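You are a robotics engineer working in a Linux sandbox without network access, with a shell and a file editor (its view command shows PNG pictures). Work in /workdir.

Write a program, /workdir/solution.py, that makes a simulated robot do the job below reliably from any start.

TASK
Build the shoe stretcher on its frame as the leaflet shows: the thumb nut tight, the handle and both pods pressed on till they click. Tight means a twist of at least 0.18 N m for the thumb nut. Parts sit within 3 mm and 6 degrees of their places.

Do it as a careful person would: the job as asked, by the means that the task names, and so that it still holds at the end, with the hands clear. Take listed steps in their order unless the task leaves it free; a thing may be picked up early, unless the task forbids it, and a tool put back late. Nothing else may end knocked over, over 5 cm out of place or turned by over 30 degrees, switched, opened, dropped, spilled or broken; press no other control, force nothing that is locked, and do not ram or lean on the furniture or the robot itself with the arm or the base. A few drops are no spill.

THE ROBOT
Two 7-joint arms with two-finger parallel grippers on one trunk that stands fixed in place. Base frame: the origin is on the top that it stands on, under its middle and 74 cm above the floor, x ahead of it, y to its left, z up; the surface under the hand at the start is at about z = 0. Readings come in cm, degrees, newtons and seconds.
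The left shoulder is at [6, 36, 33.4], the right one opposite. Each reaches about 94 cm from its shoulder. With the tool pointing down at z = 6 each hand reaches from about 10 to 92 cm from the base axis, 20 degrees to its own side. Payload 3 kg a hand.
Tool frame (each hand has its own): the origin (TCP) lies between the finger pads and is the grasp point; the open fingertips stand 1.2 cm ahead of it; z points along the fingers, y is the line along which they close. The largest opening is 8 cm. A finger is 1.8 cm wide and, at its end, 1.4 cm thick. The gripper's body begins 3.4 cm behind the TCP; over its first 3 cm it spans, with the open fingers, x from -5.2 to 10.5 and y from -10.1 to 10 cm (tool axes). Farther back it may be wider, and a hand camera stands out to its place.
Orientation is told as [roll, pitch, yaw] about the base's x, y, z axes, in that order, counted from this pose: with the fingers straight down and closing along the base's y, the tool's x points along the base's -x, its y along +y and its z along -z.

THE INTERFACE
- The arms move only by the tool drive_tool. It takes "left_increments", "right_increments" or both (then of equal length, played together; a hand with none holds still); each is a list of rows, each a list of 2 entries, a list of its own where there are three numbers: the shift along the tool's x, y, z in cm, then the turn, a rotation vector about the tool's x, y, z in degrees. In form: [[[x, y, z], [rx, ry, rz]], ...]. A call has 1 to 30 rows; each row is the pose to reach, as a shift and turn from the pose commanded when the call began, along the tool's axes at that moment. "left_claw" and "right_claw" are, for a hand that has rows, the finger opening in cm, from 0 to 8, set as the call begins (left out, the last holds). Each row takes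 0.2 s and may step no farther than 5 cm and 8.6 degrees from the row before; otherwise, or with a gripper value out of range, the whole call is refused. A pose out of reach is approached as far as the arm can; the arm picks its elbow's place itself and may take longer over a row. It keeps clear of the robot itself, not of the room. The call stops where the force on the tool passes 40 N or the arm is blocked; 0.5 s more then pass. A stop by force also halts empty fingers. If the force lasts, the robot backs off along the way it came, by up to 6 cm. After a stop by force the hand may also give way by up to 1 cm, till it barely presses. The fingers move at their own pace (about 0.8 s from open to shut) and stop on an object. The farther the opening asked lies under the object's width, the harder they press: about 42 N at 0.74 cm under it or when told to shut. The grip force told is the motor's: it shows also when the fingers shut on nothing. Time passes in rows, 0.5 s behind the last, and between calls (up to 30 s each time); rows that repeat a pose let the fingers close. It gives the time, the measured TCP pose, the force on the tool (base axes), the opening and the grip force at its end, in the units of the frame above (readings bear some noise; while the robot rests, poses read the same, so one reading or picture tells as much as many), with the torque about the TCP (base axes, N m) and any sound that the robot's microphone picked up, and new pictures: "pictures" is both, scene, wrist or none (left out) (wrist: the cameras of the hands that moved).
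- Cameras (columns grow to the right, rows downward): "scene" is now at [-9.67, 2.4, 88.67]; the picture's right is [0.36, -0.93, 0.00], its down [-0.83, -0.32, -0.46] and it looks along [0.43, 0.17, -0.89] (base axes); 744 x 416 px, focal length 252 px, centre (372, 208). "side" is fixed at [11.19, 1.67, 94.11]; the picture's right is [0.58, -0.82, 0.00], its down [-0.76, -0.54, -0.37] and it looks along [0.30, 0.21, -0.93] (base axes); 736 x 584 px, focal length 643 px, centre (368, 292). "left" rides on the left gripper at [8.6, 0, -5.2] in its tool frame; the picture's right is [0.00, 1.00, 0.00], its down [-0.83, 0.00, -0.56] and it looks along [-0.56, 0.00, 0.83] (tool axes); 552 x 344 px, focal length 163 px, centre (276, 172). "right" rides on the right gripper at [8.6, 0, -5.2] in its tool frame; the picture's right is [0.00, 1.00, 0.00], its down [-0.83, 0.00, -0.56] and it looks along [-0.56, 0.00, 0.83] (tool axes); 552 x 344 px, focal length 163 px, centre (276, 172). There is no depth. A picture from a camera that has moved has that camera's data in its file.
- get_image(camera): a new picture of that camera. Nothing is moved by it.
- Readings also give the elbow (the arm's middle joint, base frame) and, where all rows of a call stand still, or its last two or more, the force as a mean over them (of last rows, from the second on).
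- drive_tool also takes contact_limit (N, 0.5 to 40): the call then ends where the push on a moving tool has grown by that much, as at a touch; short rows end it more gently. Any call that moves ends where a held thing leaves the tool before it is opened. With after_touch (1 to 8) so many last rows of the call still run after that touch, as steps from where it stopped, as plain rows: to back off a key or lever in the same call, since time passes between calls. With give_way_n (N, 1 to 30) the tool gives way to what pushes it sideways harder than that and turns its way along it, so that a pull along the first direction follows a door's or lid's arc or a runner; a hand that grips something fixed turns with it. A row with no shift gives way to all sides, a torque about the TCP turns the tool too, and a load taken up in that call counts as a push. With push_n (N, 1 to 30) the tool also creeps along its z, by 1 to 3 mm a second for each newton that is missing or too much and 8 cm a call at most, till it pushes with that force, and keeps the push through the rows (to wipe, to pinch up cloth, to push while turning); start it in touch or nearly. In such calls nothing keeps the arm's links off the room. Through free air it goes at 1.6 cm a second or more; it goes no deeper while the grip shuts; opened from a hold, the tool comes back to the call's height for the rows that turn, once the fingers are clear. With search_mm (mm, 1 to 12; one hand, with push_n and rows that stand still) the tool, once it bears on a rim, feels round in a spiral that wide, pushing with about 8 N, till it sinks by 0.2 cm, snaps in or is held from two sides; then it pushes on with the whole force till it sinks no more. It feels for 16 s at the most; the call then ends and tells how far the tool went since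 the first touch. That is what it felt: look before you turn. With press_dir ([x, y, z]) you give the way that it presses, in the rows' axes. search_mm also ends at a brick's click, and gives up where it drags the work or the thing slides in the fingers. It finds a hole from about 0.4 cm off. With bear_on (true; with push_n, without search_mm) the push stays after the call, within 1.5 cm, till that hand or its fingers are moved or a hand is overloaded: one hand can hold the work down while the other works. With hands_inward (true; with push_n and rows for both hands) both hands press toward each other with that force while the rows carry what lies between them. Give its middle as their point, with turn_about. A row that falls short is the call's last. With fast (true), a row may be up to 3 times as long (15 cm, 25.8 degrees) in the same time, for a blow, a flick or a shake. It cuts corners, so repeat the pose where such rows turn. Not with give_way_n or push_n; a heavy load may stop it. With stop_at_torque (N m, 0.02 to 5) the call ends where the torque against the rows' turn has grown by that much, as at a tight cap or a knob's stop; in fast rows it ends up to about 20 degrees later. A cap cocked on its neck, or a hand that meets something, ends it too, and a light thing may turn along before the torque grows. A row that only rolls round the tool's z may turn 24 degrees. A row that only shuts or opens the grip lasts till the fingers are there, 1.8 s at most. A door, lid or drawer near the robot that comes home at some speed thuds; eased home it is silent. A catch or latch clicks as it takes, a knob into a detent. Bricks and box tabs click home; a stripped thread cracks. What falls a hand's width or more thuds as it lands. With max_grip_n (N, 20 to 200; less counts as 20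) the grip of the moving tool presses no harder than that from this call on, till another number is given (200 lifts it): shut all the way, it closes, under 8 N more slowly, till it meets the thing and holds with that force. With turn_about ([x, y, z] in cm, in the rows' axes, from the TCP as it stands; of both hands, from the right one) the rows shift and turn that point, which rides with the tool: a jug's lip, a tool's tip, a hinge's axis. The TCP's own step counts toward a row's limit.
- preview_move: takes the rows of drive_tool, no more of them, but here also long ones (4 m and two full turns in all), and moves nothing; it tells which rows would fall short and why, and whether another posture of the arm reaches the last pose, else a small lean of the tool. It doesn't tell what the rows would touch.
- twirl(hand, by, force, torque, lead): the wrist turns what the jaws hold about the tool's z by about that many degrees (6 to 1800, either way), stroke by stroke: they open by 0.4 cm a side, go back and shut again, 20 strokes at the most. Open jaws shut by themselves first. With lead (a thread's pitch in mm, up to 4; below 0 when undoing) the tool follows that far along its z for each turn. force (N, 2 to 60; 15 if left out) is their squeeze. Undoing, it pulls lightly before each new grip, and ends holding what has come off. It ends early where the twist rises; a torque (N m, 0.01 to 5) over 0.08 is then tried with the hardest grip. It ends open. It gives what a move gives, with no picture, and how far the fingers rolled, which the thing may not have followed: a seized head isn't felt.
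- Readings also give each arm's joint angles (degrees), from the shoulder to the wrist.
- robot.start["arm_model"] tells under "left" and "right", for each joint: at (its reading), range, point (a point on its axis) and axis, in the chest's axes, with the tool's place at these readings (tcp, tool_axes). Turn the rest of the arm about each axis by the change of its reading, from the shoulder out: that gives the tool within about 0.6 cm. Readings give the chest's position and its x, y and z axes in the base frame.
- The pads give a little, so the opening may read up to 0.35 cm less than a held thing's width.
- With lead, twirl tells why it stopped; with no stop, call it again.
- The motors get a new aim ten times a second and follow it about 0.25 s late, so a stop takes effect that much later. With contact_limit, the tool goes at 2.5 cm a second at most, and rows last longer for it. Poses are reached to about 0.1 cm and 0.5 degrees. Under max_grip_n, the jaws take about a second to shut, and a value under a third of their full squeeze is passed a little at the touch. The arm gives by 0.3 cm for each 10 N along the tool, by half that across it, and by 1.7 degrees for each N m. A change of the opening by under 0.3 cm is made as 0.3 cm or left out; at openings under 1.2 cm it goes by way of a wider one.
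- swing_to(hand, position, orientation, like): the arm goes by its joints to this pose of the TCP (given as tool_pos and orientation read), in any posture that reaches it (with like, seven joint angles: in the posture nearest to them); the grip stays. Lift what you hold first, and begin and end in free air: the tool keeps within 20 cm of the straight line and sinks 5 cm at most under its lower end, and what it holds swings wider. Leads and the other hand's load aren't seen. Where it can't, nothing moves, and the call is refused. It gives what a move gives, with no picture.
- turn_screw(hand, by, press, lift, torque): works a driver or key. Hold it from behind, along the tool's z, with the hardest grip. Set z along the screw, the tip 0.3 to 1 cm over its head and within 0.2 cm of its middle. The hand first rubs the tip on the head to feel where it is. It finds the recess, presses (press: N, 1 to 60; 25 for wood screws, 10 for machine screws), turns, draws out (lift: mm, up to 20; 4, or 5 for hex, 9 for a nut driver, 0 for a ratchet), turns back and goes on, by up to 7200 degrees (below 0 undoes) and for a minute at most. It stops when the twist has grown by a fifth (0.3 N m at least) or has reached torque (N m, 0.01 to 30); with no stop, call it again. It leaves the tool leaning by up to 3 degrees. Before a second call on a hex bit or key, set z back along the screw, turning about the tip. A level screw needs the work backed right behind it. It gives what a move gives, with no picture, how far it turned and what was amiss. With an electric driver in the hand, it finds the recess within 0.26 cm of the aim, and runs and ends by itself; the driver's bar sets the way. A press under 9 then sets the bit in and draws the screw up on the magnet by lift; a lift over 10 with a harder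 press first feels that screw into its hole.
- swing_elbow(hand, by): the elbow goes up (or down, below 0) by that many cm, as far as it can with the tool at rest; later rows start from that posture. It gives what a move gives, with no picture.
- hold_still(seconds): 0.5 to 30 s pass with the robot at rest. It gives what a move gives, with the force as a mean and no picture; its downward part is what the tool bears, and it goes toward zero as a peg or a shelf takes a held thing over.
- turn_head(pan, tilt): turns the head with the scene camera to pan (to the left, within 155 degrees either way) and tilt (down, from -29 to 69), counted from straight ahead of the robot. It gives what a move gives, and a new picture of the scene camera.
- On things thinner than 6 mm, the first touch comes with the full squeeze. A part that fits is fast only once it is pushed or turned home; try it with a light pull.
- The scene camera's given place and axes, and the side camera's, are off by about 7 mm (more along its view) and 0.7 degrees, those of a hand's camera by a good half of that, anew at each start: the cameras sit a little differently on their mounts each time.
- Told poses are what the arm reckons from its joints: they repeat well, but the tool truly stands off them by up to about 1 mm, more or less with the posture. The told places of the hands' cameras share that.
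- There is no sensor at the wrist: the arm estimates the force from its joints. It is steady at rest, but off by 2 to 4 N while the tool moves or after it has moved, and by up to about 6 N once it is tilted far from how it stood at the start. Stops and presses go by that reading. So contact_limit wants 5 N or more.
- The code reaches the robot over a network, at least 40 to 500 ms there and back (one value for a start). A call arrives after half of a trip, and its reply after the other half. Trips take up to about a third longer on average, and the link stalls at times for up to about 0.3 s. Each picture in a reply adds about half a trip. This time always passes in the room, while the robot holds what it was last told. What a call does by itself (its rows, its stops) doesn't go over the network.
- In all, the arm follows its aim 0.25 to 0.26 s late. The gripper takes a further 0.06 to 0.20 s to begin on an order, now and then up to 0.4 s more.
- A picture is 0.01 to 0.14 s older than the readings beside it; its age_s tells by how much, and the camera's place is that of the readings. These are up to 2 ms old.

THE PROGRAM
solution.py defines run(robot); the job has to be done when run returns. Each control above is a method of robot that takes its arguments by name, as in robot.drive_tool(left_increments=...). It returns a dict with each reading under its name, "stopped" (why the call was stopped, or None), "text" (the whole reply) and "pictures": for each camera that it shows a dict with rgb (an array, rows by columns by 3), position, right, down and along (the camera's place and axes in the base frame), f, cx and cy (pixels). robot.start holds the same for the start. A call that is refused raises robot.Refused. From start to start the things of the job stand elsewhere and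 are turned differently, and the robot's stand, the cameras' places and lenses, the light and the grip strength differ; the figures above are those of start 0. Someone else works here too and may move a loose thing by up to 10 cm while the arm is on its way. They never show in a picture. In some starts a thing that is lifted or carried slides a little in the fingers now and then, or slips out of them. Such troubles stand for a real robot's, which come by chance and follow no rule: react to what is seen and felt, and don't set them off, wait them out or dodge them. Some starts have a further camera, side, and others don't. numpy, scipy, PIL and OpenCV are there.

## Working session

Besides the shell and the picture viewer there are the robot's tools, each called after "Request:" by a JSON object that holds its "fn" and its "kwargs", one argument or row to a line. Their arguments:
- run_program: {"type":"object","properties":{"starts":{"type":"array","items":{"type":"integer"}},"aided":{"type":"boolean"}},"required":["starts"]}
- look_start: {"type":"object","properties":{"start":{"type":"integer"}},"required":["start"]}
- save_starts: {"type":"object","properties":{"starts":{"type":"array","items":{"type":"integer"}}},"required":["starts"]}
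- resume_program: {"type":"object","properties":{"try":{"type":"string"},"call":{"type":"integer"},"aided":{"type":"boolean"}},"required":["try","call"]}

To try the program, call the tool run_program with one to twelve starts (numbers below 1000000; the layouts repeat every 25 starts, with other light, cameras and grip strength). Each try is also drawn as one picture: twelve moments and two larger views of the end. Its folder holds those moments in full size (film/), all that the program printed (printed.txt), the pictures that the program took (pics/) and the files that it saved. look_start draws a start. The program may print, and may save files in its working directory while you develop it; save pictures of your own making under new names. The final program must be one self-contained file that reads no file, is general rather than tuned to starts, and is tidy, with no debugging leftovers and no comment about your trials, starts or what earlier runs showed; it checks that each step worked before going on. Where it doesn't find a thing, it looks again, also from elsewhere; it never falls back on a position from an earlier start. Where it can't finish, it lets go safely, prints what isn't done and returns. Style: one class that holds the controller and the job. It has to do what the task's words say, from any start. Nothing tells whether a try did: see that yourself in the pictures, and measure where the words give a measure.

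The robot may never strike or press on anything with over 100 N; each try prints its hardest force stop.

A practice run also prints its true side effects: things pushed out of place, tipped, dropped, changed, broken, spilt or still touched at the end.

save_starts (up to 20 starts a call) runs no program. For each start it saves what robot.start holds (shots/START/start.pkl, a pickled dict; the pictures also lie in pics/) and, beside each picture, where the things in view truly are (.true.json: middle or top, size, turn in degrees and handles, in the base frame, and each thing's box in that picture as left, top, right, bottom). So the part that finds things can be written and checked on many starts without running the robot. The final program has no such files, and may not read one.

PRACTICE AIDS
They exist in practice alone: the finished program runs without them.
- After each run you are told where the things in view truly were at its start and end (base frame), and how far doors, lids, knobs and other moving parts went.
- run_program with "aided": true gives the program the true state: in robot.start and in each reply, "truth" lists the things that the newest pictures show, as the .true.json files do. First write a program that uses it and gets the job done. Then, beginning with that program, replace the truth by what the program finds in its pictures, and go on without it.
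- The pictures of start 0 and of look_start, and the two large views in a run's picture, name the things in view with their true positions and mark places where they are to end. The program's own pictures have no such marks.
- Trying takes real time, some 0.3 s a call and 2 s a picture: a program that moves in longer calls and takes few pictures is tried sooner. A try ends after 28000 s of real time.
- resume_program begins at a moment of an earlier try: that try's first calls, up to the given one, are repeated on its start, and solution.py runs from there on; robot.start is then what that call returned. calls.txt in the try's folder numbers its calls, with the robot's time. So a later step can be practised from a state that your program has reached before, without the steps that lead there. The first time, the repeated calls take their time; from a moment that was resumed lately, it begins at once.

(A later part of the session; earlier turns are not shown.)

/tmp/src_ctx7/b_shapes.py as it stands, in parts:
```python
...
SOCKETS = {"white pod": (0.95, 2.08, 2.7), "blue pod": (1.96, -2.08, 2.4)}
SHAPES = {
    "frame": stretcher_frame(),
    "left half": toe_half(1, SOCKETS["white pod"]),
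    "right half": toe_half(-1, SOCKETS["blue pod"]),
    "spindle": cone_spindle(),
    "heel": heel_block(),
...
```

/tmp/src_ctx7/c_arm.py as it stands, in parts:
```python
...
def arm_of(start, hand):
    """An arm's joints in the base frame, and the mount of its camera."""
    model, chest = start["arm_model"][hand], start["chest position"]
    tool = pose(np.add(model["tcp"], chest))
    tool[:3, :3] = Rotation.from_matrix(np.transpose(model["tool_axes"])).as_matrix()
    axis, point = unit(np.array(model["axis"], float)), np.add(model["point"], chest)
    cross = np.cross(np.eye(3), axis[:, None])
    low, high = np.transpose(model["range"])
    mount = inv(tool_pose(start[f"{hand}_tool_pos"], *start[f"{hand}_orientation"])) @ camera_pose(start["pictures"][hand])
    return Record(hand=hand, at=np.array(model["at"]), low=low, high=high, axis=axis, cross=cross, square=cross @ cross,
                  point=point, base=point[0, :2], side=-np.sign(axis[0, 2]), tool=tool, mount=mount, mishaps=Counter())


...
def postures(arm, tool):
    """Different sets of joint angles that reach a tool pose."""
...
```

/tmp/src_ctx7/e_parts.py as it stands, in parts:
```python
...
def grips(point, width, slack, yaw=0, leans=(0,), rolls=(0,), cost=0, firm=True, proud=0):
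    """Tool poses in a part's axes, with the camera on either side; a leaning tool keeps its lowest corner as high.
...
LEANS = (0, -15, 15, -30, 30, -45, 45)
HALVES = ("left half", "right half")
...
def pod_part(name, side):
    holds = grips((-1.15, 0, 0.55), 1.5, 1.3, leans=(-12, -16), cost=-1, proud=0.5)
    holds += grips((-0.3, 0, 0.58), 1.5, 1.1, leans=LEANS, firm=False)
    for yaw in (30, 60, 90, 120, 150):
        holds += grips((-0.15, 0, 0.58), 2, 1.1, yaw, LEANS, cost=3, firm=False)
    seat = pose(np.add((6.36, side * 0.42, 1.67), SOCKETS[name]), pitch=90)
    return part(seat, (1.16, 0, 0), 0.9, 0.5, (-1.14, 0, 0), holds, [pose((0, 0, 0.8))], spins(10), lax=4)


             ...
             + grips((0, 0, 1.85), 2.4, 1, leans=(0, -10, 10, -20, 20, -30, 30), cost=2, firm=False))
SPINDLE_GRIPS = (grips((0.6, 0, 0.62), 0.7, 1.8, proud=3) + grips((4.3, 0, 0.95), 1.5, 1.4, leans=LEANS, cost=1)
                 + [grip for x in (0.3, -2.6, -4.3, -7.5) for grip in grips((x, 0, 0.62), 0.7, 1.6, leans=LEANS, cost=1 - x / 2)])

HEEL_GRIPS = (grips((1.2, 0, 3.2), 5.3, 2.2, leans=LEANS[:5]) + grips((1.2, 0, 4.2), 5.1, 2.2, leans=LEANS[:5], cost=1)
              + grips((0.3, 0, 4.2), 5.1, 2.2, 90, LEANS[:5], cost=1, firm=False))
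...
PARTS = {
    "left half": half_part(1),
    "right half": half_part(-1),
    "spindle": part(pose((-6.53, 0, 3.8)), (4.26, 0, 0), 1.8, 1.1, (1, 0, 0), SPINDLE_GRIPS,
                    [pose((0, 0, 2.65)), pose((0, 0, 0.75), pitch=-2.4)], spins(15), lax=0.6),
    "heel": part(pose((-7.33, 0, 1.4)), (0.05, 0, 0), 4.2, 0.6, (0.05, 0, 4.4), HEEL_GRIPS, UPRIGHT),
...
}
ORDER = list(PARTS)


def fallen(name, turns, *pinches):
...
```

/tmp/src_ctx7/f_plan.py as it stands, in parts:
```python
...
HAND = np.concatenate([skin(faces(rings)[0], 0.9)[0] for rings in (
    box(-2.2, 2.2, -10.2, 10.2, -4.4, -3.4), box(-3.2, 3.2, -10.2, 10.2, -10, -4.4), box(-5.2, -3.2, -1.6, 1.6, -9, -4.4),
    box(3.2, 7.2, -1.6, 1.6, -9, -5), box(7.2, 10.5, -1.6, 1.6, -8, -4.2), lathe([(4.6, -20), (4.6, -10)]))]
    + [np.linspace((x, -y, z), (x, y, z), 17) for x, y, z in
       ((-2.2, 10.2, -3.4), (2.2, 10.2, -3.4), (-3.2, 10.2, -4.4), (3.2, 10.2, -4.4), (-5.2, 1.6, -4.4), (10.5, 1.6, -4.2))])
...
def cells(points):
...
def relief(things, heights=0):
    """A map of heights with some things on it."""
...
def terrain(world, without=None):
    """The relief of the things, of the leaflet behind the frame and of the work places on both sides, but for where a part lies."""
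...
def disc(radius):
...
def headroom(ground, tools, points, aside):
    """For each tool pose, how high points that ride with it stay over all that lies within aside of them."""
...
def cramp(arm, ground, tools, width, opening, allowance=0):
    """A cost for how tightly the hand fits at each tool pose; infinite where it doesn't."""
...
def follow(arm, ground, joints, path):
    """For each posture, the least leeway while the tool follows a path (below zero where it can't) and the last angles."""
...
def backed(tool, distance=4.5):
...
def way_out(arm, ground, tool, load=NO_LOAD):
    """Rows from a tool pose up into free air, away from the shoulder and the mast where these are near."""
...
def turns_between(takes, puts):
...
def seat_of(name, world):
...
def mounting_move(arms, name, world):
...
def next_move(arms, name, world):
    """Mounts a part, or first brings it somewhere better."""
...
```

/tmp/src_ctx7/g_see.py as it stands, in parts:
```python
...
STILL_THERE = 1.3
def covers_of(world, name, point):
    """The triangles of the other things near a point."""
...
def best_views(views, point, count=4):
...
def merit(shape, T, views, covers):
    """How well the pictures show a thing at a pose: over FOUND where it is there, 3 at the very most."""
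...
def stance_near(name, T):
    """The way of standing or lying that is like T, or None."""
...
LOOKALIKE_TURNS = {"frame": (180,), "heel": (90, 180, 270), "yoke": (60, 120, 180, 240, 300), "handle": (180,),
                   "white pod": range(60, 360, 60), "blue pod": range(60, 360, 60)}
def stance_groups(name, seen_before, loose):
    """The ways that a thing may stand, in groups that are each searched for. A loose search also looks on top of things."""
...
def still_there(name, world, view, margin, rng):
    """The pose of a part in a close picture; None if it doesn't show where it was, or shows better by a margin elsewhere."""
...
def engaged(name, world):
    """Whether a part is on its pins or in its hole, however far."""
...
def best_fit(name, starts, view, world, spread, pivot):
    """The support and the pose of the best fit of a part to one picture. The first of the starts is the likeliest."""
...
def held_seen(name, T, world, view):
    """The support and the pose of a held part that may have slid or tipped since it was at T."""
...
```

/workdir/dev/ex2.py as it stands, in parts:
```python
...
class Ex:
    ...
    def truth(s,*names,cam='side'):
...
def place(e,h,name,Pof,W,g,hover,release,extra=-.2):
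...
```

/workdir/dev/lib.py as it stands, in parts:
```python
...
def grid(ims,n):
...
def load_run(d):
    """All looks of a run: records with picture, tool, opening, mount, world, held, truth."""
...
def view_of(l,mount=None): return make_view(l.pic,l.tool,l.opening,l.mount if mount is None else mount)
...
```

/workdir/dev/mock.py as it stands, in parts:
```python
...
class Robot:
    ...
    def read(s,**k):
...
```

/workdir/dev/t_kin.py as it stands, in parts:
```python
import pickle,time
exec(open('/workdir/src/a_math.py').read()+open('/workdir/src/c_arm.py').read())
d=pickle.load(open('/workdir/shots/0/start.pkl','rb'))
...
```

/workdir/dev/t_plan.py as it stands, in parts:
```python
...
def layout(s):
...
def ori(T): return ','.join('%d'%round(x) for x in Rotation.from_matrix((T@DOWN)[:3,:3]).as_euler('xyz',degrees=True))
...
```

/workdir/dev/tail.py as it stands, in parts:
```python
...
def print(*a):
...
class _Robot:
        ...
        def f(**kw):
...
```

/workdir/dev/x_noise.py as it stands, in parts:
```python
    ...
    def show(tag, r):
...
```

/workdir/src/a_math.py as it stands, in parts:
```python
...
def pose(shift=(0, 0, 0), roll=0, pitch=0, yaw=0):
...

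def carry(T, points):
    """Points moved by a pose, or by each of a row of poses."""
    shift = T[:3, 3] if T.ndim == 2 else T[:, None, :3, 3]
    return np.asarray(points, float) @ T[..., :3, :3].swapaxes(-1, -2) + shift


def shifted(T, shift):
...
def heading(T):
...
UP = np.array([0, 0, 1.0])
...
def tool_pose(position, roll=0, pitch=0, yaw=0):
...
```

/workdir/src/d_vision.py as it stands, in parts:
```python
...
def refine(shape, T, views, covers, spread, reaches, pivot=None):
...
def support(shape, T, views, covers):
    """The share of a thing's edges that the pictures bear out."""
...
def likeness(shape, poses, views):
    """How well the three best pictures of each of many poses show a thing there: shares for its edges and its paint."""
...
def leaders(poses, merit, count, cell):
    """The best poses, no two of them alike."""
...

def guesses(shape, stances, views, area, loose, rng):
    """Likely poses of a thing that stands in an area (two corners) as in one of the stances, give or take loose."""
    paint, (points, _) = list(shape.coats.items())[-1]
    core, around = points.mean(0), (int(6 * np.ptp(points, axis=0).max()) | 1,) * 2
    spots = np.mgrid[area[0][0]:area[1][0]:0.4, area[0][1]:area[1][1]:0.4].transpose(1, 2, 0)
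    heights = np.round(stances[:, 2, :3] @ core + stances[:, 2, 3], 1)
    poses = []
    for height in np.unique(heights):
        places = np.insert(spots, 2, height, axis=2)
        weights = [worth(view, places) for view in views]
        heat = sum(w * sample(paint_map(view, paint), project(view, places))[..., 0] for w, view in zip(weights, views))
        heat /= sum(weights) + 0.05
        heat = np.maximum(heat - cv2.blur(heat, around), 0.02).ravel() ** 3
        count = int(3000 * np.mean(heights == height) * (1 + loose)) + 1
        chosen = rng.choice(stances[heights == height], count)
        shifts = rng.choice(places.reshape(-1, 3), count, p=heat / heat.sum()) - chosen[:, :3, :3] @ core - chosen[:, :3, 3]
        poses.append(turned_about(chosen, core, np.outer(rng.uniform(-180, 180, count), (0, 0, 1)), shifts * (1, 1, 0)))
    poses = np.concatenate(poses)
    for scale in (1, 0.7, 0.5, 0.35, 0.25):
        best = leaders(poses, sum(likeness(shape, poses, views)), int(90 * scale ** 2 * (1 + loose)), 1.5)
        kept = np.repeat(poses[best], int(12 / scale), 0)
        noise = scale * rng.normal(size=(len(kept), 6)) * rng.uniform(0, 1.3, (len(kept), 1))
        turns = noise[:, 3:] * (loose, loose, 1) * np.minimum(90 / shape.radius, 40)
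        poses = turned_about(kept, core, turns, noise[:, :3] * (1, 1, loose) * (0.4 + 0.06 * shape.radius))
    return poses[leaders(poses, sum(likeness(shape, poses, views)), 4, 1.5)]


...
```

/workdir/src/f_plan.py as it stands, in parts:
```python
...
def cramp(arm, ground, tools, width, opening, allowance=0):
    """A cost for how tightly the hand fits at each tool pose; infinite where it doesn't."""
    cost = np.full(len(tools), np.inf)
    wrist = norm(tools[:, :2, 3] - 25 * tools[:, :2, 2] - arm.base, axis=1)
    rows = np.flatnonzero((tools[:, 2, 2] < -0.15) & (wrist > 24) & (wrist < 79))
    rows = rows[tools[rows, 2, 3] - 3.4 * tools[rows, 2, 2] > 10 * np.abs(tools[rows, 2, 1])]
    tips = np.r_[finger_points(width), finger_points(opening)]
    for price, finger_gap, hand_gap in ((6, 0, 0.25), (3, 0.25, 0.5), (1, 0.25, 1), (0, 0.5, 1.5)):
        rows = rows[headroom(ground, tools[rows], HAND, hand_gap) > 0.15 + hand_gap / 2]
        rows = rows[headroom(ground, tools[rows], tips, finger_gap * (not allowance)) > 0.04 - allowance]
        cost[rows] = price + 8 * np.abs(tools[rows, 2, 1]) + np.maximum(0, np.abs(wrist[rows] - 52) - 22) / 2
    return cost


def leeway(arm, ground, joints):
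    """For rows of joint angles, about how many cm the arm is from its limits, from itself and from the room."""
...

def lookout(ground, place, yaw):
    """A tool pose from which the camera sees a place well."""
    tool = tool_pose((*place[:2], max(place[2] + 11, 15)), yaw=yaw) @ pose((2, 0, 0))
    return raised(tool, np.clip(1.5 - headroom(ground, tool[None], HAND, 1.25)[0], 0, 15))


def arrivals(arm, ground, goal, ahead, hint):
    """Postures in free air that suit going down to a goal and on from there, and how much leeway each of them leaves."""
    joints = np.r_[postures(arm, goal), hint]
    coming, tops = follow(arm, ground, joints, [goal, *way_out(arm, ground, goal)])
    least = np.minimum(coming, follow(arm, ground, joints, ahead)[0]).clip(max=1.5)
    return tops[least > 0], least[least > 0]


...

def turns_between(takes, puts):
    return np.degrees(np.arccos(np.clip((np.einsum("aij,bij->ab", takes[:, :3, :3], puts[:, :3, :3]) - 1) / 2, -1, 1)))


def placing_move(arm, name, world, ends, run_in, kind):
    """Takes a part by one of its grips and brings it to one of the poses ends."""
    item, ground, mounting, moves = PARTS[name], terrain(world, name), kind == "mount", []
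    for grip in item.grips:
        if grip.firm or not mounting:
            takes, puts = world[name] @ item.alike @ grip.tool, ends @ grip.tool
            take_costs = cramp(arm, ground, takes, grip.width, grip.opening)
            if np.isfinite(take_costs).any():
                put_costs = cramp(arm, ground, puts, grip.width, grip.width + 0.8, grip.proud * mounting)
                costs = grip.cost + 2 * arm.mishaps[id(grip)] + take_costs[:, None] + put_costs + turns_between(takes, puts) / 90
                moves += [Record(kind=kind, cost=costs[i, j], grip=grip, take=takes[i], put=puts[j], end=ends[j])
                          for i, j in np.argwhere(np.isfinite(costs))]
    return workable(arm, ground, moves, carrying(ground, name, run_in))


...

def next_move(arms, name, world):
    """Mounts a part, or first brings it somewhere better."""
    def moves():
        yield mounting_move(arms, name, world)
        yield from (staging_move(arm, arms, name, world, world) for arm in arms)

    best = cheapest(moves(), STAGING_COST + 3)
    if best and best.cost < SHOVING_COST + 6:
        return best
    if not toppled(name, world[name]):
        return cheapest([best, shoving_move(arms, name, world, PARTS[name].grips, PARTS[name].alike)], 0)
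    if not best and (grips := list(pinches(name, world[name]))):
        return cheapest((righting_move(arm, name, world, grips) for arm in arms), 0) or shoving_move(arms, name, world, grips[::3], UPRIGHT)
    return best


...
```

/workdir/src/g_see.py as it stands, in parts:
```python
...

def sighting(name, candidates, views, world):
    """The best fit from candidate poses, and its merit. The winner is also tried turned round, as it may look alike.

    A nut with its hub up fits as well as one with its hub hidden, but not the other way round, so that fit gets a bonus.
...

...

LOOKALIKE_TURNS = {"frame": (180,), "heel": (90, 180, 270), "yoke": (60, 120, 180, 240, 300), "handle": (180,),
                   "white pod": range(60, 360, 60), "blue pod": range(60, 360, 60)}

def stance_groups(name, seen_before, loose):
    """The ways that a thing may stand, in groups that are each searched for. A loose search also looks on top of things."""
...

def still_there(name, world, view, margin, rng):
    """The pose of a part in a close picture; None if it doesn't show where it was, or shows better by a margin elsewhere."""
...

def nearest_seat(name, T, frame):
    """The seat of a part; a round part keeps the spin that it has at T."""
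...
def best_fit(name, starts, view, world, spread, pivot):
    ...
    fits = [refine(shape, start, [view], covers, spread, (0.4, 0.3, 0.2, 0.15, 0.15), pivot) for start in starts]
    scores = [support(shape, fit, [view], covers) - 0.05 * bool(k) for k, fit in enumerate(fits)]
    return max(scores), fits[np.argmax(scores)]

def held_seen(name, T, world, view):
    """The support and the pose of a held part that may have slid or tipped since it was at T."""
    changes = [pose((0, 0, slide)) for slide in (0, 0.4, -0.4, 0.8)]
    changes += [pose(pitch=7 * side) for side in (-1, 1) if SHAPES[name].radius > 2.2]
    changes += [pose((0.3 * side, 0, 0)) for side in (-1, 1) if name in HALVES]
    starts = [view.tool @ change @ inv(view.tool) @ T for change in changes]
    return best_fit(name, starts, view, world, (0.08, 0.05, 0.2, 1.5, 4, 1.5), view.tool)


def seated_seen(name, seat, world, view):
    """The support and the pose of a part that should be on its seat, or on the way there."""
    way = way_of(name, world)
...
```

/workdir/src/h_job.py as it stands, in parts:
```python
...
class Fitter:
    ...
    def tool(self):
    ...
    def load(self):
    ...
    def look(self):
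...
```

```bash
cd /workdir; export OMP_NUM_THREADS=1; sed -n 62,154p src/b_shapes.py | cut -c1-170; cat > /tmp/a.py <<'E'
exec(open('/workdir/dev/t_plan.py').read().split("if __name__")[0])
W=layout(24)
for h in HALVES: W[h]=seat_of(h,W)
name='spindle'; item=PARTS[name]; g=terrain(W,name); arm=arms[0]
ends=seat_of(name,W)@item.alike
for grip in item.grips:
    takes=W[name]@item.alike@grip.tool; tc=cramp(arm,g,takes,grip.width,grip.opening); pc=cramp(arm,g,ends@grip.tool,grip.width,grip.width+.8,grip.proud)
    if np.isfinite(tc).any():
        o=''
        for i in np.flatnonzero(np.isfinite(tc)):
            j=postures(arm,takes[i]); l=follow(arm,g,j,[takes[i],backed(takes[i]),*way_out(arm,g,backed(takes[i]))])[0]
            o+=' [%s c%.1f lee %.1f]'%(ori(takes[i]),tc[i],l.max(initial=-9))
        print(grip.tool[:3,3],'cost %.1f put %.1f'%(grip.cost,pc.min()),o)
E
python /tmp/a.py
```

```text
def skin(triangles, spacing):
    """Points spread evenly over triangles, and their normals."""
    area = np.cross(triangles[:, 1] - triangles[:, 0], triangles[:, 2] - triangles[:, 0])
    total = np.cumsum(norm(area, axis=1)) / 2
    which = np.searchsorted(total, np.arange(spacing ** 2 / 2, total[-1], spacing ** 2))
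    a, b = np.outer([0.7548776662, 0.5698402910], np.arange(len(which))) % 1
    a, b = np.where(a + b > 1, [1 - a, 1 - b], [a, b])
    return np.einsum("in,nij->nj", [1 - a - b, a, b], triangles[which]), unit(area[which])


def mesh(painted, rims=(), bulk=()):
    """A thing made of solids, listed by paint. Bulk hides things and is in the way, but is not matched."""
    solids = [(paint, *faces(rings)) for paint, group in painted.items() for rings in group]
    edges = [solid[2] for solid in solids]
    plain = sum(map(len, edges))
    for ring in rims:
        turn = np.roll(ring, -1, 0)
        normal = np.broadcast_to(unit(np.cross(ring - ring.mean(0), turn - ring).sum(0)), ring.shape)
        edges.append(np.stack([ring, turn, normal, normal], 1))
    edges = np.concatenate(edges)
    is_rim = np.arange(len(edges)) >= plain
    triangles = np.concatenate([solid[1] for solid in solids] + [faces(rings)[0] for rings in bulk])
    triangles = triangles[norm(np.cross(*np.diff(triangles, axis=1).transpose(1, 0, 2)), axis=1) > 1e-6]
    low, high = triangles.min((0, 1)), triangles.max((0, 1))
    size = norm(high - low)
    coats = {paint: skin(np.concatenate([s[1] for s in solids if s[0] == paint]), 0.3 * size ** 0.55) for paint in painted}
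    fine = edge_samples(edges, is_rim, 0.35)
    return Record(triangles=triangles, fine=fine, coarse=edge_samples(edges, is_rim, 0.5 + size / 16), coats=coats,
                  cloud=np.r_[skin(triangles, 0.16)[0], fine.point], hull=np.r_[skin(triangles, 0.7)[0], fine.point[fine.least < 1]],
                  centre=(low + high) / 2, half=(high - low) / 2, radius=size / 2)


# ---------------------------------------------------------------- the things of the job

def toe_half(side, socket):
    """x runs toward the toe, y from the inner face. The sections are quarters of rounded ovals, cut off at the top."""
    top = 4.4
    xs = np.array([-6.99, -5.8, -4.27, -3, -1.7, -0.8, 0.3, 1.8, 3.2, 4.5, 5.6, 6.4, 6.97])
    heights = [6.41, 5.83, 5.48, 4.97, 4.44, 3.96, 3.49, 3.07, 2.76, 2.53, 2.34, 2.08, 1.7]
    widths = [2.37, 2.45, 2.95, 3.31, 3.64, 3.79, 3.8, 3.67, 3.46, 2.92, 2.3, 1.57, 0.76]
    setbacks = [0, 0, 0, 0.14, 0.28, 0.34, 0.37, 0.36, 0.34, 0.25, 0.11, 0, 0]
    powers = 2 / np.interp(xs, [-7, -1.7, 2], [2.21, 2.45, 2.8])
    chamfers = np.interp(xs, [-7, -4.27], [0.7, 0])
    rings = []
    for x, height, width, setback, power, inner in zip(xs, heights, widths, setbacks, powers, chamfers):
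        angle = np.linspace(0, min(np.arcsin(min(top / height, 1) ** (1 / power)), 1.35), 8)
        rings.append(np.c_[np.full(10, x), side * np.r_[inner, width * np.cos(angle) ** power, inner + setback],
                           np.r_[0, height * np.sin(angle) ** power, min(height, top)]])
    rims = [rim(-4.44, side * 1.18, top, 0.33), rim(4.16, side * 0.89, 2.54, 0.32, (-0.18, -0.14 * side)), rim(*socket, 0.28)]
    return mesh({"wood": [np.array(rings)]}, rims)


def heel_block():
    bottom = mirrored([2.83, 0.98, -0.52, -1.66, -2.41, -2.69], [2.81, 2.83, 2.7, 2.18, 1.36, 0.42])
    top = mirrored([2.85, 1.11, -0.27, -1.3, -1.88, -2.16], [2.32, 2.4, 2.3, 1.89, 1.25, 0.48])
    body = np.array([np.c_[bottom, np.zeros(12)], np.c_[top, np.full(12, 4.4)]])
    slot = np.array([(2.84, -0.5, 0), (2.84, 0.5, 0), (2.84, 0.5, 2.9), (2.84, -0.5, 2.9)])
    return mesh({"wood": [body]}, [rim(0.05, y, 4.4, 0.32) for y in (-1.3, 1.3)] + [slot])


def stretcher_frame():
    """x runs toward the toe; the origin lies on the table under the middle of the plate."""
    def pin(x, y, top, radius=0.275):
        return lathe([(radius, 1.4), (radius, top - 0.2), (0.1, top)], (x, y, 0), 12)

    steel = [box(-11.55, 11.55, -2.08, 2.08, 1.1, 1.4), pin(4.12, 0, 6.9, 0.29)]
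    tray = [box(-12.8, 12.8, -3.3, 3.3, 0, 1)]
    for side in (-1, 1):
        steel += [pin(-7.28, 1.3 * side, 5.6), pin(1.92, 1.6 * side, 6.3), pin(10.5, 1.3 * side, 3.1)]
        tray += [box(-10.65, 10.65, 2.15 * side, 3.3 * side, 1, 1.38), box(11.6 * side, 12.8 * side, -2.95, 2.95, 1, 1.38)]
    for x in (-11.18, -2.27):
        prong = np.array([(0.45, 3.4), (1.09, 3.4), (1.09, 4.8), (0.69, 4.8), (0.45, 4.35)])
        steel += [box(x - 0.3, x + 0.3, -1.09, 1.09, 1.4, 3.4)]
        steel += [along_x(prism(prong * (side, 1), x - 0.3, x + 0.3)) for side in (-1, 1)]
    return mesh({"steel": steel}, bulk=tray)


def cone_spindle():
    shaft = [(0.24, -8.35), (0.39, -8.1), (0.39, 3.55), (0.79, 3.55), (0.79, 3.85), (0.39, 3.85),
             (0.39, 4.67), (0.79, 4.67), (0.79, 5), (0.39, 5), (0.39, 5.5)]
    return mesh({"steel": [along_x(lathe(shaft))], "brass": [along_x(lathe([(0.94, 5.5), (0.98, 5.76), (0.29, 8.45)]))]})


def round_part(paint, profile, bores=()):
    """x runs the way that the part is pushed on. Bores: pairs of radius and x."""
    rims = [along_x(rim(0, 0, x, radius))[::int(np.sign(x))] for radius, x in bores]
    return mesh({paint: [along_x(lathe(profile, sides=20))]}, rims)


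POD = [(0.15, -1.14), (0.46, -1.05), (0.68, -0.86), (0.8, -0.57), (0.79, 0.27), (0.25, 0.27), (0.25, 1), (0.13, 1.16)]
SOCKETS = {"white pod": (0.95, 2.08, 2.7), "blue pod": (1.96, -2.08, 2.4)}
SHAPES = {
[0.6  0.   0.62] cost 0.0 put 0.0  [-30,0,-84 c10.4 lee 0.2]
[0.6  0.   0.62] cost 0.0 put 0.0  [30,0,96 c10.4 lee 0.5]
[4.3  0.   1.23] cost 4.8 put inf  [21,43,111 c2.7 lee -0.9]
[0.3  0.   0.62] cost 0.8 put inf  [-30,0,-84 c7.4 lee 0.3]
[0.3  0.   0.62] cost 0.8 put inf  [30,0,96 c7.4 lee 0.5]
[0.3  0.   0.81] cost 2.1 put inf  [-31,-13,-76 c10.0 lee 1.7] [-16,-14,-80 c5.2 lee -9.0]
[0.3  0.   0.81] cost 2.1 put inf  [31,13,104 c7.0 lee 1.7] [16,14,100 c5.2 lee -9.0]
[0.3  0.   0.91] cost 3.4 put inf  [0,30,96 c2.7 lee -9.0] [17,29,104 c2.7 lee 0.3]
[0.3 0.  0.9] cost 4.6 put inf  [0,45,96 c3.6 lee 0.4] [-21,43,81 c9.8 lee -0.4] [21,43,111 c8.1 lee 1.6]
[-2.6   0.    0.62] cost 2.3 put 0.0  [-30,0,-84 c7.0 lee 0.8] [-15,0,-84 c5.0 lee -9.0]
[-2.6   0.    0.62] cost 2.3 put 0.0  [30,0,96 c7.0 lee 0.8] [15,0,96 c5.0 lee -9.0]
[-2.6   0.    0.81] cost 3.5 put 1.0  [-31,-13,-76 c7.0 lee 2.3] [-16,-14,-80 c4.4 lee -1.6]
[-2.6   0.    0.81] cost 3.5 put 1.0  [31,13,104 c7.0 lee 2.5] [16,14,100 c3.4 lee 0.1]
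[-2.6   0.    0.81] cost 3.5 put 1.0  [-31,13,-92 c7.8 lee -0.3]
[-2.6   0.    0.81] cost 3.5 put inf  [31,-13,88 c7.8 lee 0.4]
[-2.6   0.    0.91] cost 4.8 put 6.0  [0,30,96 c1.5 lee -0.0] [-17,29,88 c5.1 lee -9.0] [17,29,104 c2.1 lee 1.8]
[-2.6  0.   0.9] cost 6.0 put 6.0  [0,45,96 c3.0 lee 2.4] [-21,43,81 c5.5 lee 1.5] [21,43,111 c5.1 lee 3.0]
[-4.3   0.    0.62] cost 3.1 put inf  [-30,0,-84 c10.0 lee 1.4] [-15,0,-84 c10.6 lee -9.0]
[-4.3   0.    0.62] cost 3.1 put inf  [30,0,96 c10.0 lee 1.0] [15,0,96 c10.6 lee -9.0]
[-4.3   0.    0.81] cost 4.4 put inf  [-31,-13,-76 c7.0 lee 2.7] [-16,-14,-80 c3.9 lee -0.7]
[-4.3   0.    0.81] cost 4.4 put inf  [31,13,104 c7.0 lee 2.8] [16,14,100 c3.9 lee 0.5]
[-4.3   0.    0.81] cost 4.4 put inf  [-31,13,-92 c10.7 lee 0.1]
[-4.3   0.    0.81] cost 4.4 put inf  [31,-13,88 c10.7 lee 0.3]
[-4.3   0.    0.91] cost 5.7 put inf  [0,30,96 c1.8 lee 0.6] [-17,29,88 c5.3 lee -9.0] [17,29,104 c3.1 lee 2.3]
[-7.5   0.    0.81] cost 6.0 put 0.0  [0,-15,-84 c3.0 lee -1.9]
[-7.5   0.    0.81] cost 6.0 put 0.0  [0,15,96 c3.0 lee -9.0]
[-7.5   0.    0.81] cost 6.0 put 0.0  [-31,13,-92 c10.4 lee 0.8]
[-7.5   0.    0.81] cost 6.0 put 0.0  [31,-13,88 c10.4 lee 0.6]
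[-7.5   0.    0.91] cost 7.2 put 0.0  [0,30,96 c1.0 lee 1.8] [-17,29,88 c5.8 lee 0.6] [17,29,104 c3.1 lee 3.0]
```

```bash
cd /workdir; export OMP_NUM_THREADS=1; cat > dev/t_held2.py <<'E'
"""Scores of fits that start at the true slide and at false ones."""
exec(open('/workdir/dev/lib.py').read())
R={}
for d in sorted(glob.glob('/workdir/runs/0[23][81]_*')):
    seen=Counter()
    for l in load_run(d):
        if not l.held or ('67' in d and l.hand=='left') : continue
        n=l.held['name']; seen[n]+=1
        if n not in l.truth or (seen[n]%3!=1 and n!='spindle') or seen[n]>7: continue
        v=view_of(l); T0=l.tool@l.held['pose']; sh=SHAPES[n]; c=np.array(l.truth[n]['centre'])
        e=(c-carry(T0,sh.centre))@l.tool[:3,:3]
        if norm(e[:2])>.35: continue
        T0=shifted(T0,l.tool[:3,2]*e[2]); cov=covers_of(l.world,n,T0[:3,3]); row=[]
        for s in (0,-.8,-.4,.4,.8):
            F=refine(sh,shifted(T0,l.tool[:3,2]*s),[v],cov,(0.08,0.05,0.2,1.5,4,1.5),(0.4,0.3,0.2,0.15,0.15),l.tool)
            a,b=likeness(sh,F[None],[v])
            row.append([(carry(F,sh.centre)-c)@l.tool[:3,2],support(sh,F,[v],cov),a[0],b[0]])
        R.setdefault(n,[]).append(row)
pickle.dump(R,open('/tmp/held2.pk','wb'))
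E
python dev/t_held2.py; cat > /tmp/a.py <<'E'
import pickle,numpy as np
np.set_printoptions(precision=2,suppress=True,linewidth=200)
R=pickle.load(open('/tmp/held2.pk','rb'))
for n,r in R.items():
    r=np.array(r); bad=np.abs(r[:,:,0])>.25
    print(n,len(r),'true start off',bad[:,0].sum(),'rms %.2f'%np.sqrt((r[:,0,0]**2).mean()),'false fits',bad[:,1:].sum(0),end=' ')
    for w in ((1,0,0),(1,1,0),(1,0,1),(1,1,1)):
        s=r[:,:,1:]@w; m=(s[:,:1]-s)[bad&~bad[:,:1]]
        print('|',np.percentile(m,[0,5,25,50]) if len(m) else '',end='')
    print()
E
python /tmp/a.py
```

```text
left half 36 true start off 0 rms 0.06 false fits [32  4  0 25] | [0.13 0.28 0.38 0.43]| [0.18 0.47 0.59 0.65]| [0.11 0.25 0.36 0.43]| [0.17 0.38 0.55 0.65]
right half 30 true start off 0 rms 0.06 false fits [30  4  0 15] | [0.19 0.22 0.33 0.44]| [0.24 0.36 0.51 0.69]| [0.19 0.22 0.29 0.38]| [0.25 0.37 0.5  0.62]
spindle 86 true start off 1 rms 0.12 false fits [81 54 55 84] | [-0.08 -0.04  0.02  0.06]| [-0.23 -0.12  0.01  0.08]| [-0.36 -0.07  0.01  0.06]| [-0.31 -0.16  0.01  0.08]
heel 31 true start off 0 rms 0.05 false fits [30  3  0 20] | [0.01 0.12 0.19 0.28]| [0.06 0.21 0.39 0.5 ]| [0.03 0.05 0.17 0.33]| [0.08 0.15 0.36 0.53]
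yoke 33 true start off 0 rms 0.05 false fits [33 17 14 33] | [0.08 0.3  0.42 0.49]| [0.13 0.54 0.76 0.91]| [0.12 0.38 0.55 0.67]| [0.17 0.62 0.91 1.08]
nut 21 true start off 0 rms 0.05 false fits [21  1  1 21] | [-0.08  0.03  0.37  0.46]| [-0.11  0.33  0.69  0.79]| [-0.07  0.37  0.64  0.77]| [-0.09  0.65  0.97  1.1 ]
wheel 28 true start off 0 rms 0.05 false fits [26  5  6 28] | [0.2  0.25 0.44 0.51]| [0.33 0.49 0.77 0.91]| [0.11 0.22 0.44 0.58]| [0.34 0.46 0.8  1.01]
handle 31 true start off 0 rms 0.07 false fits [29  1  3 29] | [0.17 0.32 0.43 0.53]| [0.44 0.68 0.93 1.12]| [0.24 0.37 0.59 0.72]| [0.41 0.87 1.11 1.25]
white pod 27 true start off 0 rms 0.05 false fits [27 15  3 27] | [-0.1   0.02  0.3   0.42]| [-0.21  0.07  0.56  0.76]| [-0.15  0.13  0.38  0.54]| [-0.22  0.21  0.68  0.91]
blue pod 18 true start off 0 rms 0.05 false fits [18  5  3 18] | [0.04 0.22 0.38 0.48]| [0.35 0.58 0.8  0.98]| [0.29 0.45 0.66 0.79]| [0.75 0.84 1.09 1.26]
```

```bash
cd /workdir; export OMP_NUM_THREADS=1; cat > /tmp/a.py <<'E'
exec(open('/workdir/dev/lib.py').read())
R={}
for d in sorted(glob.glob('/workdir/runs/0[23][781]_*')):
    try: L=pickle.load(open(d+'/looks.pkl','rb'))
    except Exception: continue
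    prev=None
    for l in L:
        h=l['held']
        if h and not prev: R.setdefault((h['name'].split()[-1],h['grip'].width),[]).append(l['opening'])
        prev=h
for k in sorted(R): print(k,' '.join('%.2f'%x for x in sorted(R[k])))
E
python /tmp/a.py
cat > dev/t_pod.py <<'E'
"""Heading and stance of pods from hover looks."""
exec(open('/workdir/dev/lib.py').read())
if len(sys.argv)>1: exec(sys.argv[1])
rng=np.random.default_rng(0); E=[]
for d in sorted(glob.glob('/workdir/runs/0[23][81]_*')):
    L=load_run(d); o=''
    for l,nx in zip(L[10:],L[11:]):
        for n in SOCKETS:
            if l.held or n not in l.truth or n not in l.world or ('67' in d and l.hand=='left'): continue
            t=l.truth[n]; c=np.array(t['centre'])
            if not 3.5<norm(l.tool[:3,3]-c)<6.5 or c[2]>1 or abs(t['tilt']-90)>5 or norm(l.world[n][:3,3]-c)>1: continue
            v=view_of(l)
            for k in range(2):
                W=dict(l.world)
                if k: W[n]=pose(c+np.r_[rng.normal(size=2)*.2,0],yaw=rng.uniform(0,360))
                T=still_there(n,W,v,.15,rng)
                e=999 if T is None else (heading(T)-t['yaw'])%360-180; E.append(e)
                o+=' %s%d:%s'%(n[0],l.n,'None' if T is None else '%.0f'%e+('^%.1f'%T[2,0] if abs(T[2,0])>.2 else '')) if abs(e)>10 or abs(T[2,0])>.2 else ''
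    if o: print(d[14:],o,flush=True)
print(len(E),np.percentile(np.abs(E),[50,75,90,95]))
E
time python dev/t_pod.py
```

```text
('half', 3) 3.04 3.10 3.21
('half', 3.35) 3.34 3.38 3.40 3.42 3.49 3.50
('half', 3.55) 3.46 3.47 3.51 3.53 3.53 3.53 3.53 3.53 3.54 3.54 3.54 3.54 3.54 3.54 3.54 3.54 3.54 3.54 3.54 3.54 3.55 3.55 3.55 3.55 3.55 3.55 3.55 3.55 3.55 3.55 3.55 3.56 3.56 3.56 3.56 3.56 3.56 3.56 3.56 3.56 3.56 3.56 3.56
('handle', 2.3) 2.30 2.30 2.30 2.30 2.30 2.31 2.32 2.32 2.32 2.33 2.33 2.33 2.33 2.34 2.34 2.34 2.34 2.34 2.34 2.34 2.34 2.35 2.36
('handle', 4.6) 4.62 4.62 4.63 4.64 4.64 4.64 4.65 4.66 4.66
('heel', 5.1) 5.10 5.14
('heel', 5.3) 5.29 5.36 5.37 5.38 5.38 5.38 5.38 5.39 5.39 5.39 5.40 5.40 5.40 5.40 5.40 5.40 5.44
('nut', 2.4) 2.34 2.34 2.34 2.35 2.36 2.36 2.37 2.37 2.40 2.40 2.42 2.43 2.45 2.46 2.46 2.47 2.48 2.50 2.50 2.51
('pod', 1.5) 1.43 1.44 1.44 1.44 1.44 1.44 1.44 1.44 1.45 1.46 1.46 1.46 1.46 1.46 1.46 1.46 1.47 1.47 1.47 1.47 1.47 1.48 1.48 1.48 1.48 1.48 1.48 1.48 1.48 1.48 1.48 1.48 1.48 1.48 1.48 1.50 1.50 1.51 1.66 1.72
('pod', 2) 1.68 1.68 1.69 2.02 2.03 2.06 2.17 2.18 2.18 2.18
('spindle', 0.7) 0.69 0.70 0.70 0.70 0.70 0.70 0.72 0.72 0.72 0.72 0.72 0.72 0.72 0.72 0.73 0.74 0.76 0.90
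('spindle', 1.5) 1.48 1.49 1.49 1.49 1.50 1.51 1.52 1.52
('wheel', 3.6) 3.44 3.46 3.46 3.53 3.66 3.66 3.67 3.67 3.67 3.67 3.67 3.68 3.69 3.70 3.71 3.71
('yoke', 3.8) 3.77 3.77 3.78 3.78 3.78 3.78 3.78 3.78 3.80
('yoke', 4.5) 4.51 4.51 4.53 4.54 4.55 4.56 4.56 4.57
028_start0  b292:None b292:None w301:89 w301:93 b327:-89 b327:-88
028_start19  w269:91 w269:97 b323:92 b323:75
028_start2  w37:91 w37:91 w320:84 w320:96 w330:89 w330:89 w343:92 w343:102 b409:87 b409:88
028_start5  w444:90 w444:90 w458:86 w458:81 b494:92 b494:88
031_start56  w271:5^-0.6 w357:88 w357:92
031_start57  w267:-89 w267:-88 b312:89 b312:99
031_start59  w576:179 w576:172
031_start63  w284:93 w284:117 b329:-89 b329:-89
031_start64  w50:-36
031_start66  w249:None w270:-90 w270:-91 b313:62^0.9 b313:87 b315:57^0.9 b315:90 b333:79^1.0 b333:91 b337:None b337:90 b346:88 b346:None
031_start73  w269:89 w269:101 b307:91 b307:89
031_start74  w24:None
104 [ 79.95  90.32 100.33 876.06]
real	0m49.999s
user	0m48.546s
sys	0m1.332s
```

```bash
cd /workdir; export OMP_NUM_THREADS=1; cat > /tmp/a.py <<'E'
exec(open('/workdir/dev/lib.py').read())
L=load_run('/workdir/runs/031_start66')
ims=[cv2.imread(l.file) for l in L if l.n in (9,313,315)]
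fs=sorted(glob.glob('/workdir/runs/031_start66/film/*')); print([f.split('/')[-1] for f in fs])
im=cv2.imread(fs[-2]); ims.append(cv2.resize(im,None,fx=344/im.shape[0],fy=344/im.shape[0]))
cv2.imwrite('/workdir/pics/look.png',grid(ims,2))
E
python /tmp/a.py
```

```text
['00_0s.png', '01_23s.png', '02_51s.png', '03_110s.png', '04_141s.png', '05_180s.png', '06_227s.png', '07_285s.png', '08_388s.png', '09_578s.png', '10_720s.png', '11_864s.png']
```

View /workdir/pics/look.png

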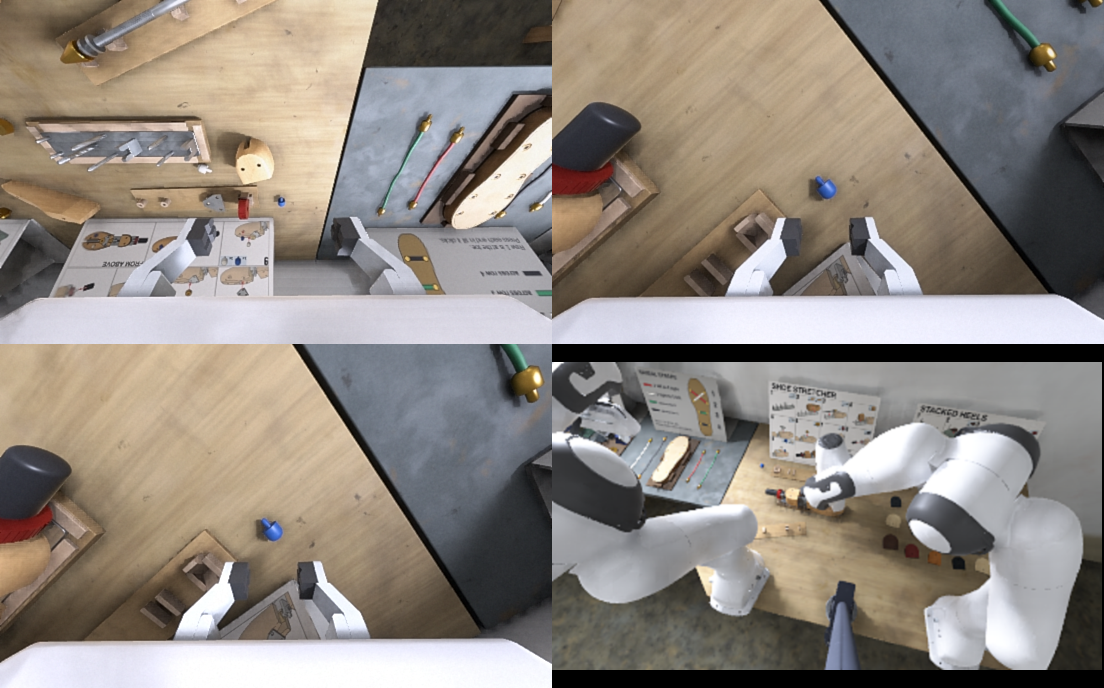

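```bash
cd /workdir; export OMP_NUM_THREADS=1; cat > /tmp/edit.py <<'E'
def sub(f,old,new,count=1):
    p='/workdir/src/'+f; s=open(p).read()
    assert s.count(old)>=1,(f,old[:60]); assert count==0 or s.count(old)==count,(f,old[:60],s.count(old))
    open(p,'w').write(s.replace(old,new))
def between(f,a,b,new):
    p='/workdir/src/'+f; s=open(p).read(); i=s.index(a); j=s.index(b,i+1) if b else len(s)
    open(p,'w').write(s[:i]+new+s[j:])
E
cat > /tmp/e1.py <<'E'
exec(open('/tmp/edit.py').read())
# --- parts
sub('e_parts.py','for yaw in (30, 60, 90, 120, 150):','for yaw in range(15, 180, 15):')
between('e_parts.py','SPINDLE_GRIPS = (','HEEL_GRIPS','''SPINDLE_GRIPS = (grips((0.6, 0, 0.62), 0.7, 1.8, proud=3) + grips((4.3, 0, 0.95), 1.5, 1.4, leans=LEANS, cost=1)
                 + grips((0.3, 0, 0.62), 0.7, 1.6, leans=LEANS, cost=1) + grips((-2.6, 0, 0.62), 0.7, 1.6, leans=LEANS, cost=5))
''')
sub('e_parts.py','ORDER = list(PARTS)\n','''ORDER = list(PARTS)
HOLDERS = {"spindle": ("rest", 0), "handle": ("rest", -13.75), "yoke": ("board", 0), "wheel": ("board", -6.4)}
''')
# --- arm, plan
sub('c_arm.py','mishaps=Counter())','mishaps=[])')
sub('f_plan.py','''    """A cost for how tightly the hand fits at each tool pose; infinite where it doesn't."""''',
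 '''    """A cost for how tightly the hand fits at each tool pose, infinite where it doesn't, and for mishaps at like poses."""''')
sub('f_plan.py','''np.maximum(0, np.abs(wrist[rows] - 52) - 22) / 2
    return cost
''','''np.maximum(0, np.abs(wrist[rows] - 52) - 22) / 2
    for T in arm.mishaps:
        cost += 3 * np.exp(-(norm(tools[:, :3, 3] - T[:3, 3], axis=1) / 3) ** 2 - (turns_between(T[None], tools)[0] / 25) ** 2)
    return cost
''')
sub('f_plan.py','grip.cost + 2 * arm.mishaps[id(grip)] + take_costs','grip.cost + take_costs')
between('f_plan.py','def turns_between','def placing_move','')
sub('a_math.py','def carry(T, points):','''def turns_between(As, Bs):
    """The angles between all poses of one row and all of another."""
    return np.degrees(np.arccos(np.clip((np.einsum("aij,bij->ab", As[:, :3, :3], Bs[:, :3, :3]) - 1) / 2, -1, 1)))


def carry(T, points):''')
between('f_plan.py','def lookout','def arrivals','''def lookouts(ground, place, yaws):
    """Tool poses from which the camera sees a place well: from over it, and from higher up and farther back."""
    tools = np.array([tool_pose((*place[:2], max(place[2] + 11, 15) + back / 2), yaw=yaw) @ pose((2 + back, 0, 0))
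                      for back, yaw in product((0, 10), yaws)])
    return shifted(tools, np.outer(np.clip(2 - headroom(ground, tools, HAND, 1.5), 0, 15), UP))


''')
sub('f_plan.py','''def next_move(arms, name, world):
    """Mounts a part, or first brings it somewhere better."""
    def moves():
        yield mounting_move(arms, name, world)
''','''def next_move(arms, name, world, stuck=False):
    """Mounts a part, or first brings it somewhere better. A part that is stuck on the frame goes back to the table."""
    def moves():
        yield None if stuck else mounting_move(arms, name, world)
''')
# --- vision
sub('d_vision.py','''def guesses(shape, stances, views, area, loose, rng):
    """Likely poses of a thing that stands in an area (two corners) as in one of the stances, give or take loose."""
''','''def guesses(shape, stances, views, area, taken, loose, rng):
    """Likely poses of a thing that stands in an area (two corners) as in one of the stances, give or take loose.

    taken tells which of some points lie inside other things.
    """
    def merits(poses):
        return sum(likeness(shape, poses, views)) - taken(carry(poses, [shape.centre])[:, 0])

''')
sub('d_vision.py','''        heat = np.maximum(heat - cv2.blur(heat, around), 0.02).ravel() ** 3
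''','''        heat = np.maximum((heat - cv2.blur(heat, around)) * ~taken(places), 0.02).ravel() ** 3
''')
sub('d_vision.py','best = leaders(poses, sum(likeness(shape, poses, views)), int(90','best = leaders(poses, merits(poses), int(90')
sub('d_vision.py','return poses[leaders(poses, sum(likeness(shape, poses, views)), 4, 1.5)]','return poses[leaders(poses, merits(poses), 4, 1.5)]')
between('g_see.py','def sighting','LOOKALIKE_TURNS = ','''def filled(world, name, margin):
    """A function that tells which points lie under the table top, or inside or within a margin of the things but one."""
    heights = cv2.dilate(relief({other: T for other, T in world.items() if other != name}).heights, disc(margin))
    return lambda points: points[..., 2] < heights[cells(points)] - 0.3


def sighting(name, candidates, views, world):
    """The best fit from candidate poses, and its merit. The winner is also tried turned round, as it may look alike.

    A usual stance is likelier than any other. A nut with its hub up fits as well as one with its hub hidden, but not the
    other way round, so that fit is favoured most.
    """
    shape, taken = SHAPES[name], filled(world, name, 0)

    def fitted(T):
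        centre = carry(T, shape.centre)
        near, covers = best_views(views, centre), covers_of(world, name, centre)
        standing = stance_near(name, T) if name in PARTS else T
        spread = (1, 1, 0.5, 15, 15, 20) if standing is None else (1, 1, 0.03, 0.5, 0.5, 20)
        T = refine(shape, T if standing is None else standing, near, covers, spread, (0.5, 0.3, 0.2, 0.15))
        score = merit(shape, T, near, covers) - 0.1 * (standing is None) + 0.25 * (name == "nut" and T[2, 0] > 0.5)
        if name in PARTS and not engaged(name, {**world, name: T}):
            score -= 2 * max(taken(carry(T, shape.hull)).mean() - 0.12, 0)
        return score, T

    best = max(map(fitted, candidates), key=lambda fit: fit[0])
    centre = carry(best[1], shape.centre)
    turns = [pose(centre, yaw=yaw) @ pose(-centre) @ best[1] for yaw in LOOKALIKE_TURNS.get(name, ())]
    if name == "nut":
        turns.append(best[1] @ pose((-0.44, 0, 0), yaw=180))
    return max([best, *map(fitted, turns)], key=lambda fit: fit[0])


''')
between('g_see.py','LOOKALIKE_TURNS = ','def stance_groups','''LOOKALIKE_TURNS = {"frame": (180,), "heel": (90, 180, 270), "yoke": range(60, 360, 60), "handle": (180,),
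                   **{name: range(30, 360, 30) for name in SOCKETS}}


''')
between('g_see.py','def still_there','def nearest_seat','''def best_in(name, groups, views, area, world, loose, rng, hints=()):
    """The best fit of a thing in an area, and its merit."""
    taken = filled(world, name, 0.5)
    candidates = [T for group in groups for T in guesses(SHAPES[name], group, views, area, taken, loose, rng)]
    return sighting(name, [*hints, *candidates], views, world)


def still_there(name, world, view, margin, rng):
    """The pose of a part in a close picture; None if it doesn't show where it was, or shows better by a margin elsewhere."""
    T, shape = world[name], SHAPES[name]
    centre = carry(T, shape.centre)
    score, seen = sighting(name, [T], [view], world)
    groups = [T[None]] + stance_groups(name, False, 0) * int(shape.radius < 2.2)
    rival, other = best_in(name, groups, [view], (centre - 7, centre + 7), world, 0, rng)
    if rival > score and norm(carry(other, shape.centre) - centre) < 0.6:
        score, seen = rival, other
    return seen if score > max(STILL_THERE, rival - margin) else None


''')
between('g_see.py','def held_seen','def seated_seen','''def held_seen(name, T, world, view):
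    """The support and the pose of a held part that may have slid or tipped since it was at T. A rod's slide doesn't show."""
    slides = (0,) if name == "spindle" else (0, 0.4, -0.4, 0.8)
    changes = [pose((0, 0, slide)) for slide in slides]
    changes += [pose(pitch=7 * side) for side in (-1, 1) if SHAPES[name].radius > 2.2]
    changes += [pose((0.3 * side, 0, 0)) for side in (-1, 1) if name in HALVES]
    starts = [view.tool @ change @ inv(view.tool) @ T for change in changes]
    return best_fit(name, starts, view, world, (0.08, 0.05, 0.02 + max(slides) / 4, 1.5, 4, 1.5), view.tool)


''')
sub('g_see.py','- 0.05 * bool(k) for k','- 0.08 * bool(k) for k')
E
python /tmp/e1.py; sed -i 's/E.append(e)/e=e if T is None else (e+45)%90-45; E.append(e)/' dev/t_pod.py; time python dev/t_pod.py
```

```text
028_start0  b292:None b292:None
028_start2  w343:12 w343:11
031_start56  w271:5^-0.6
031_start66  b333:None
031_start73  w269:10
104 [1.62 3.19 6.72 9.79]
real	2m23.286s
user	2m21.876s
sys	0m1.485s
```

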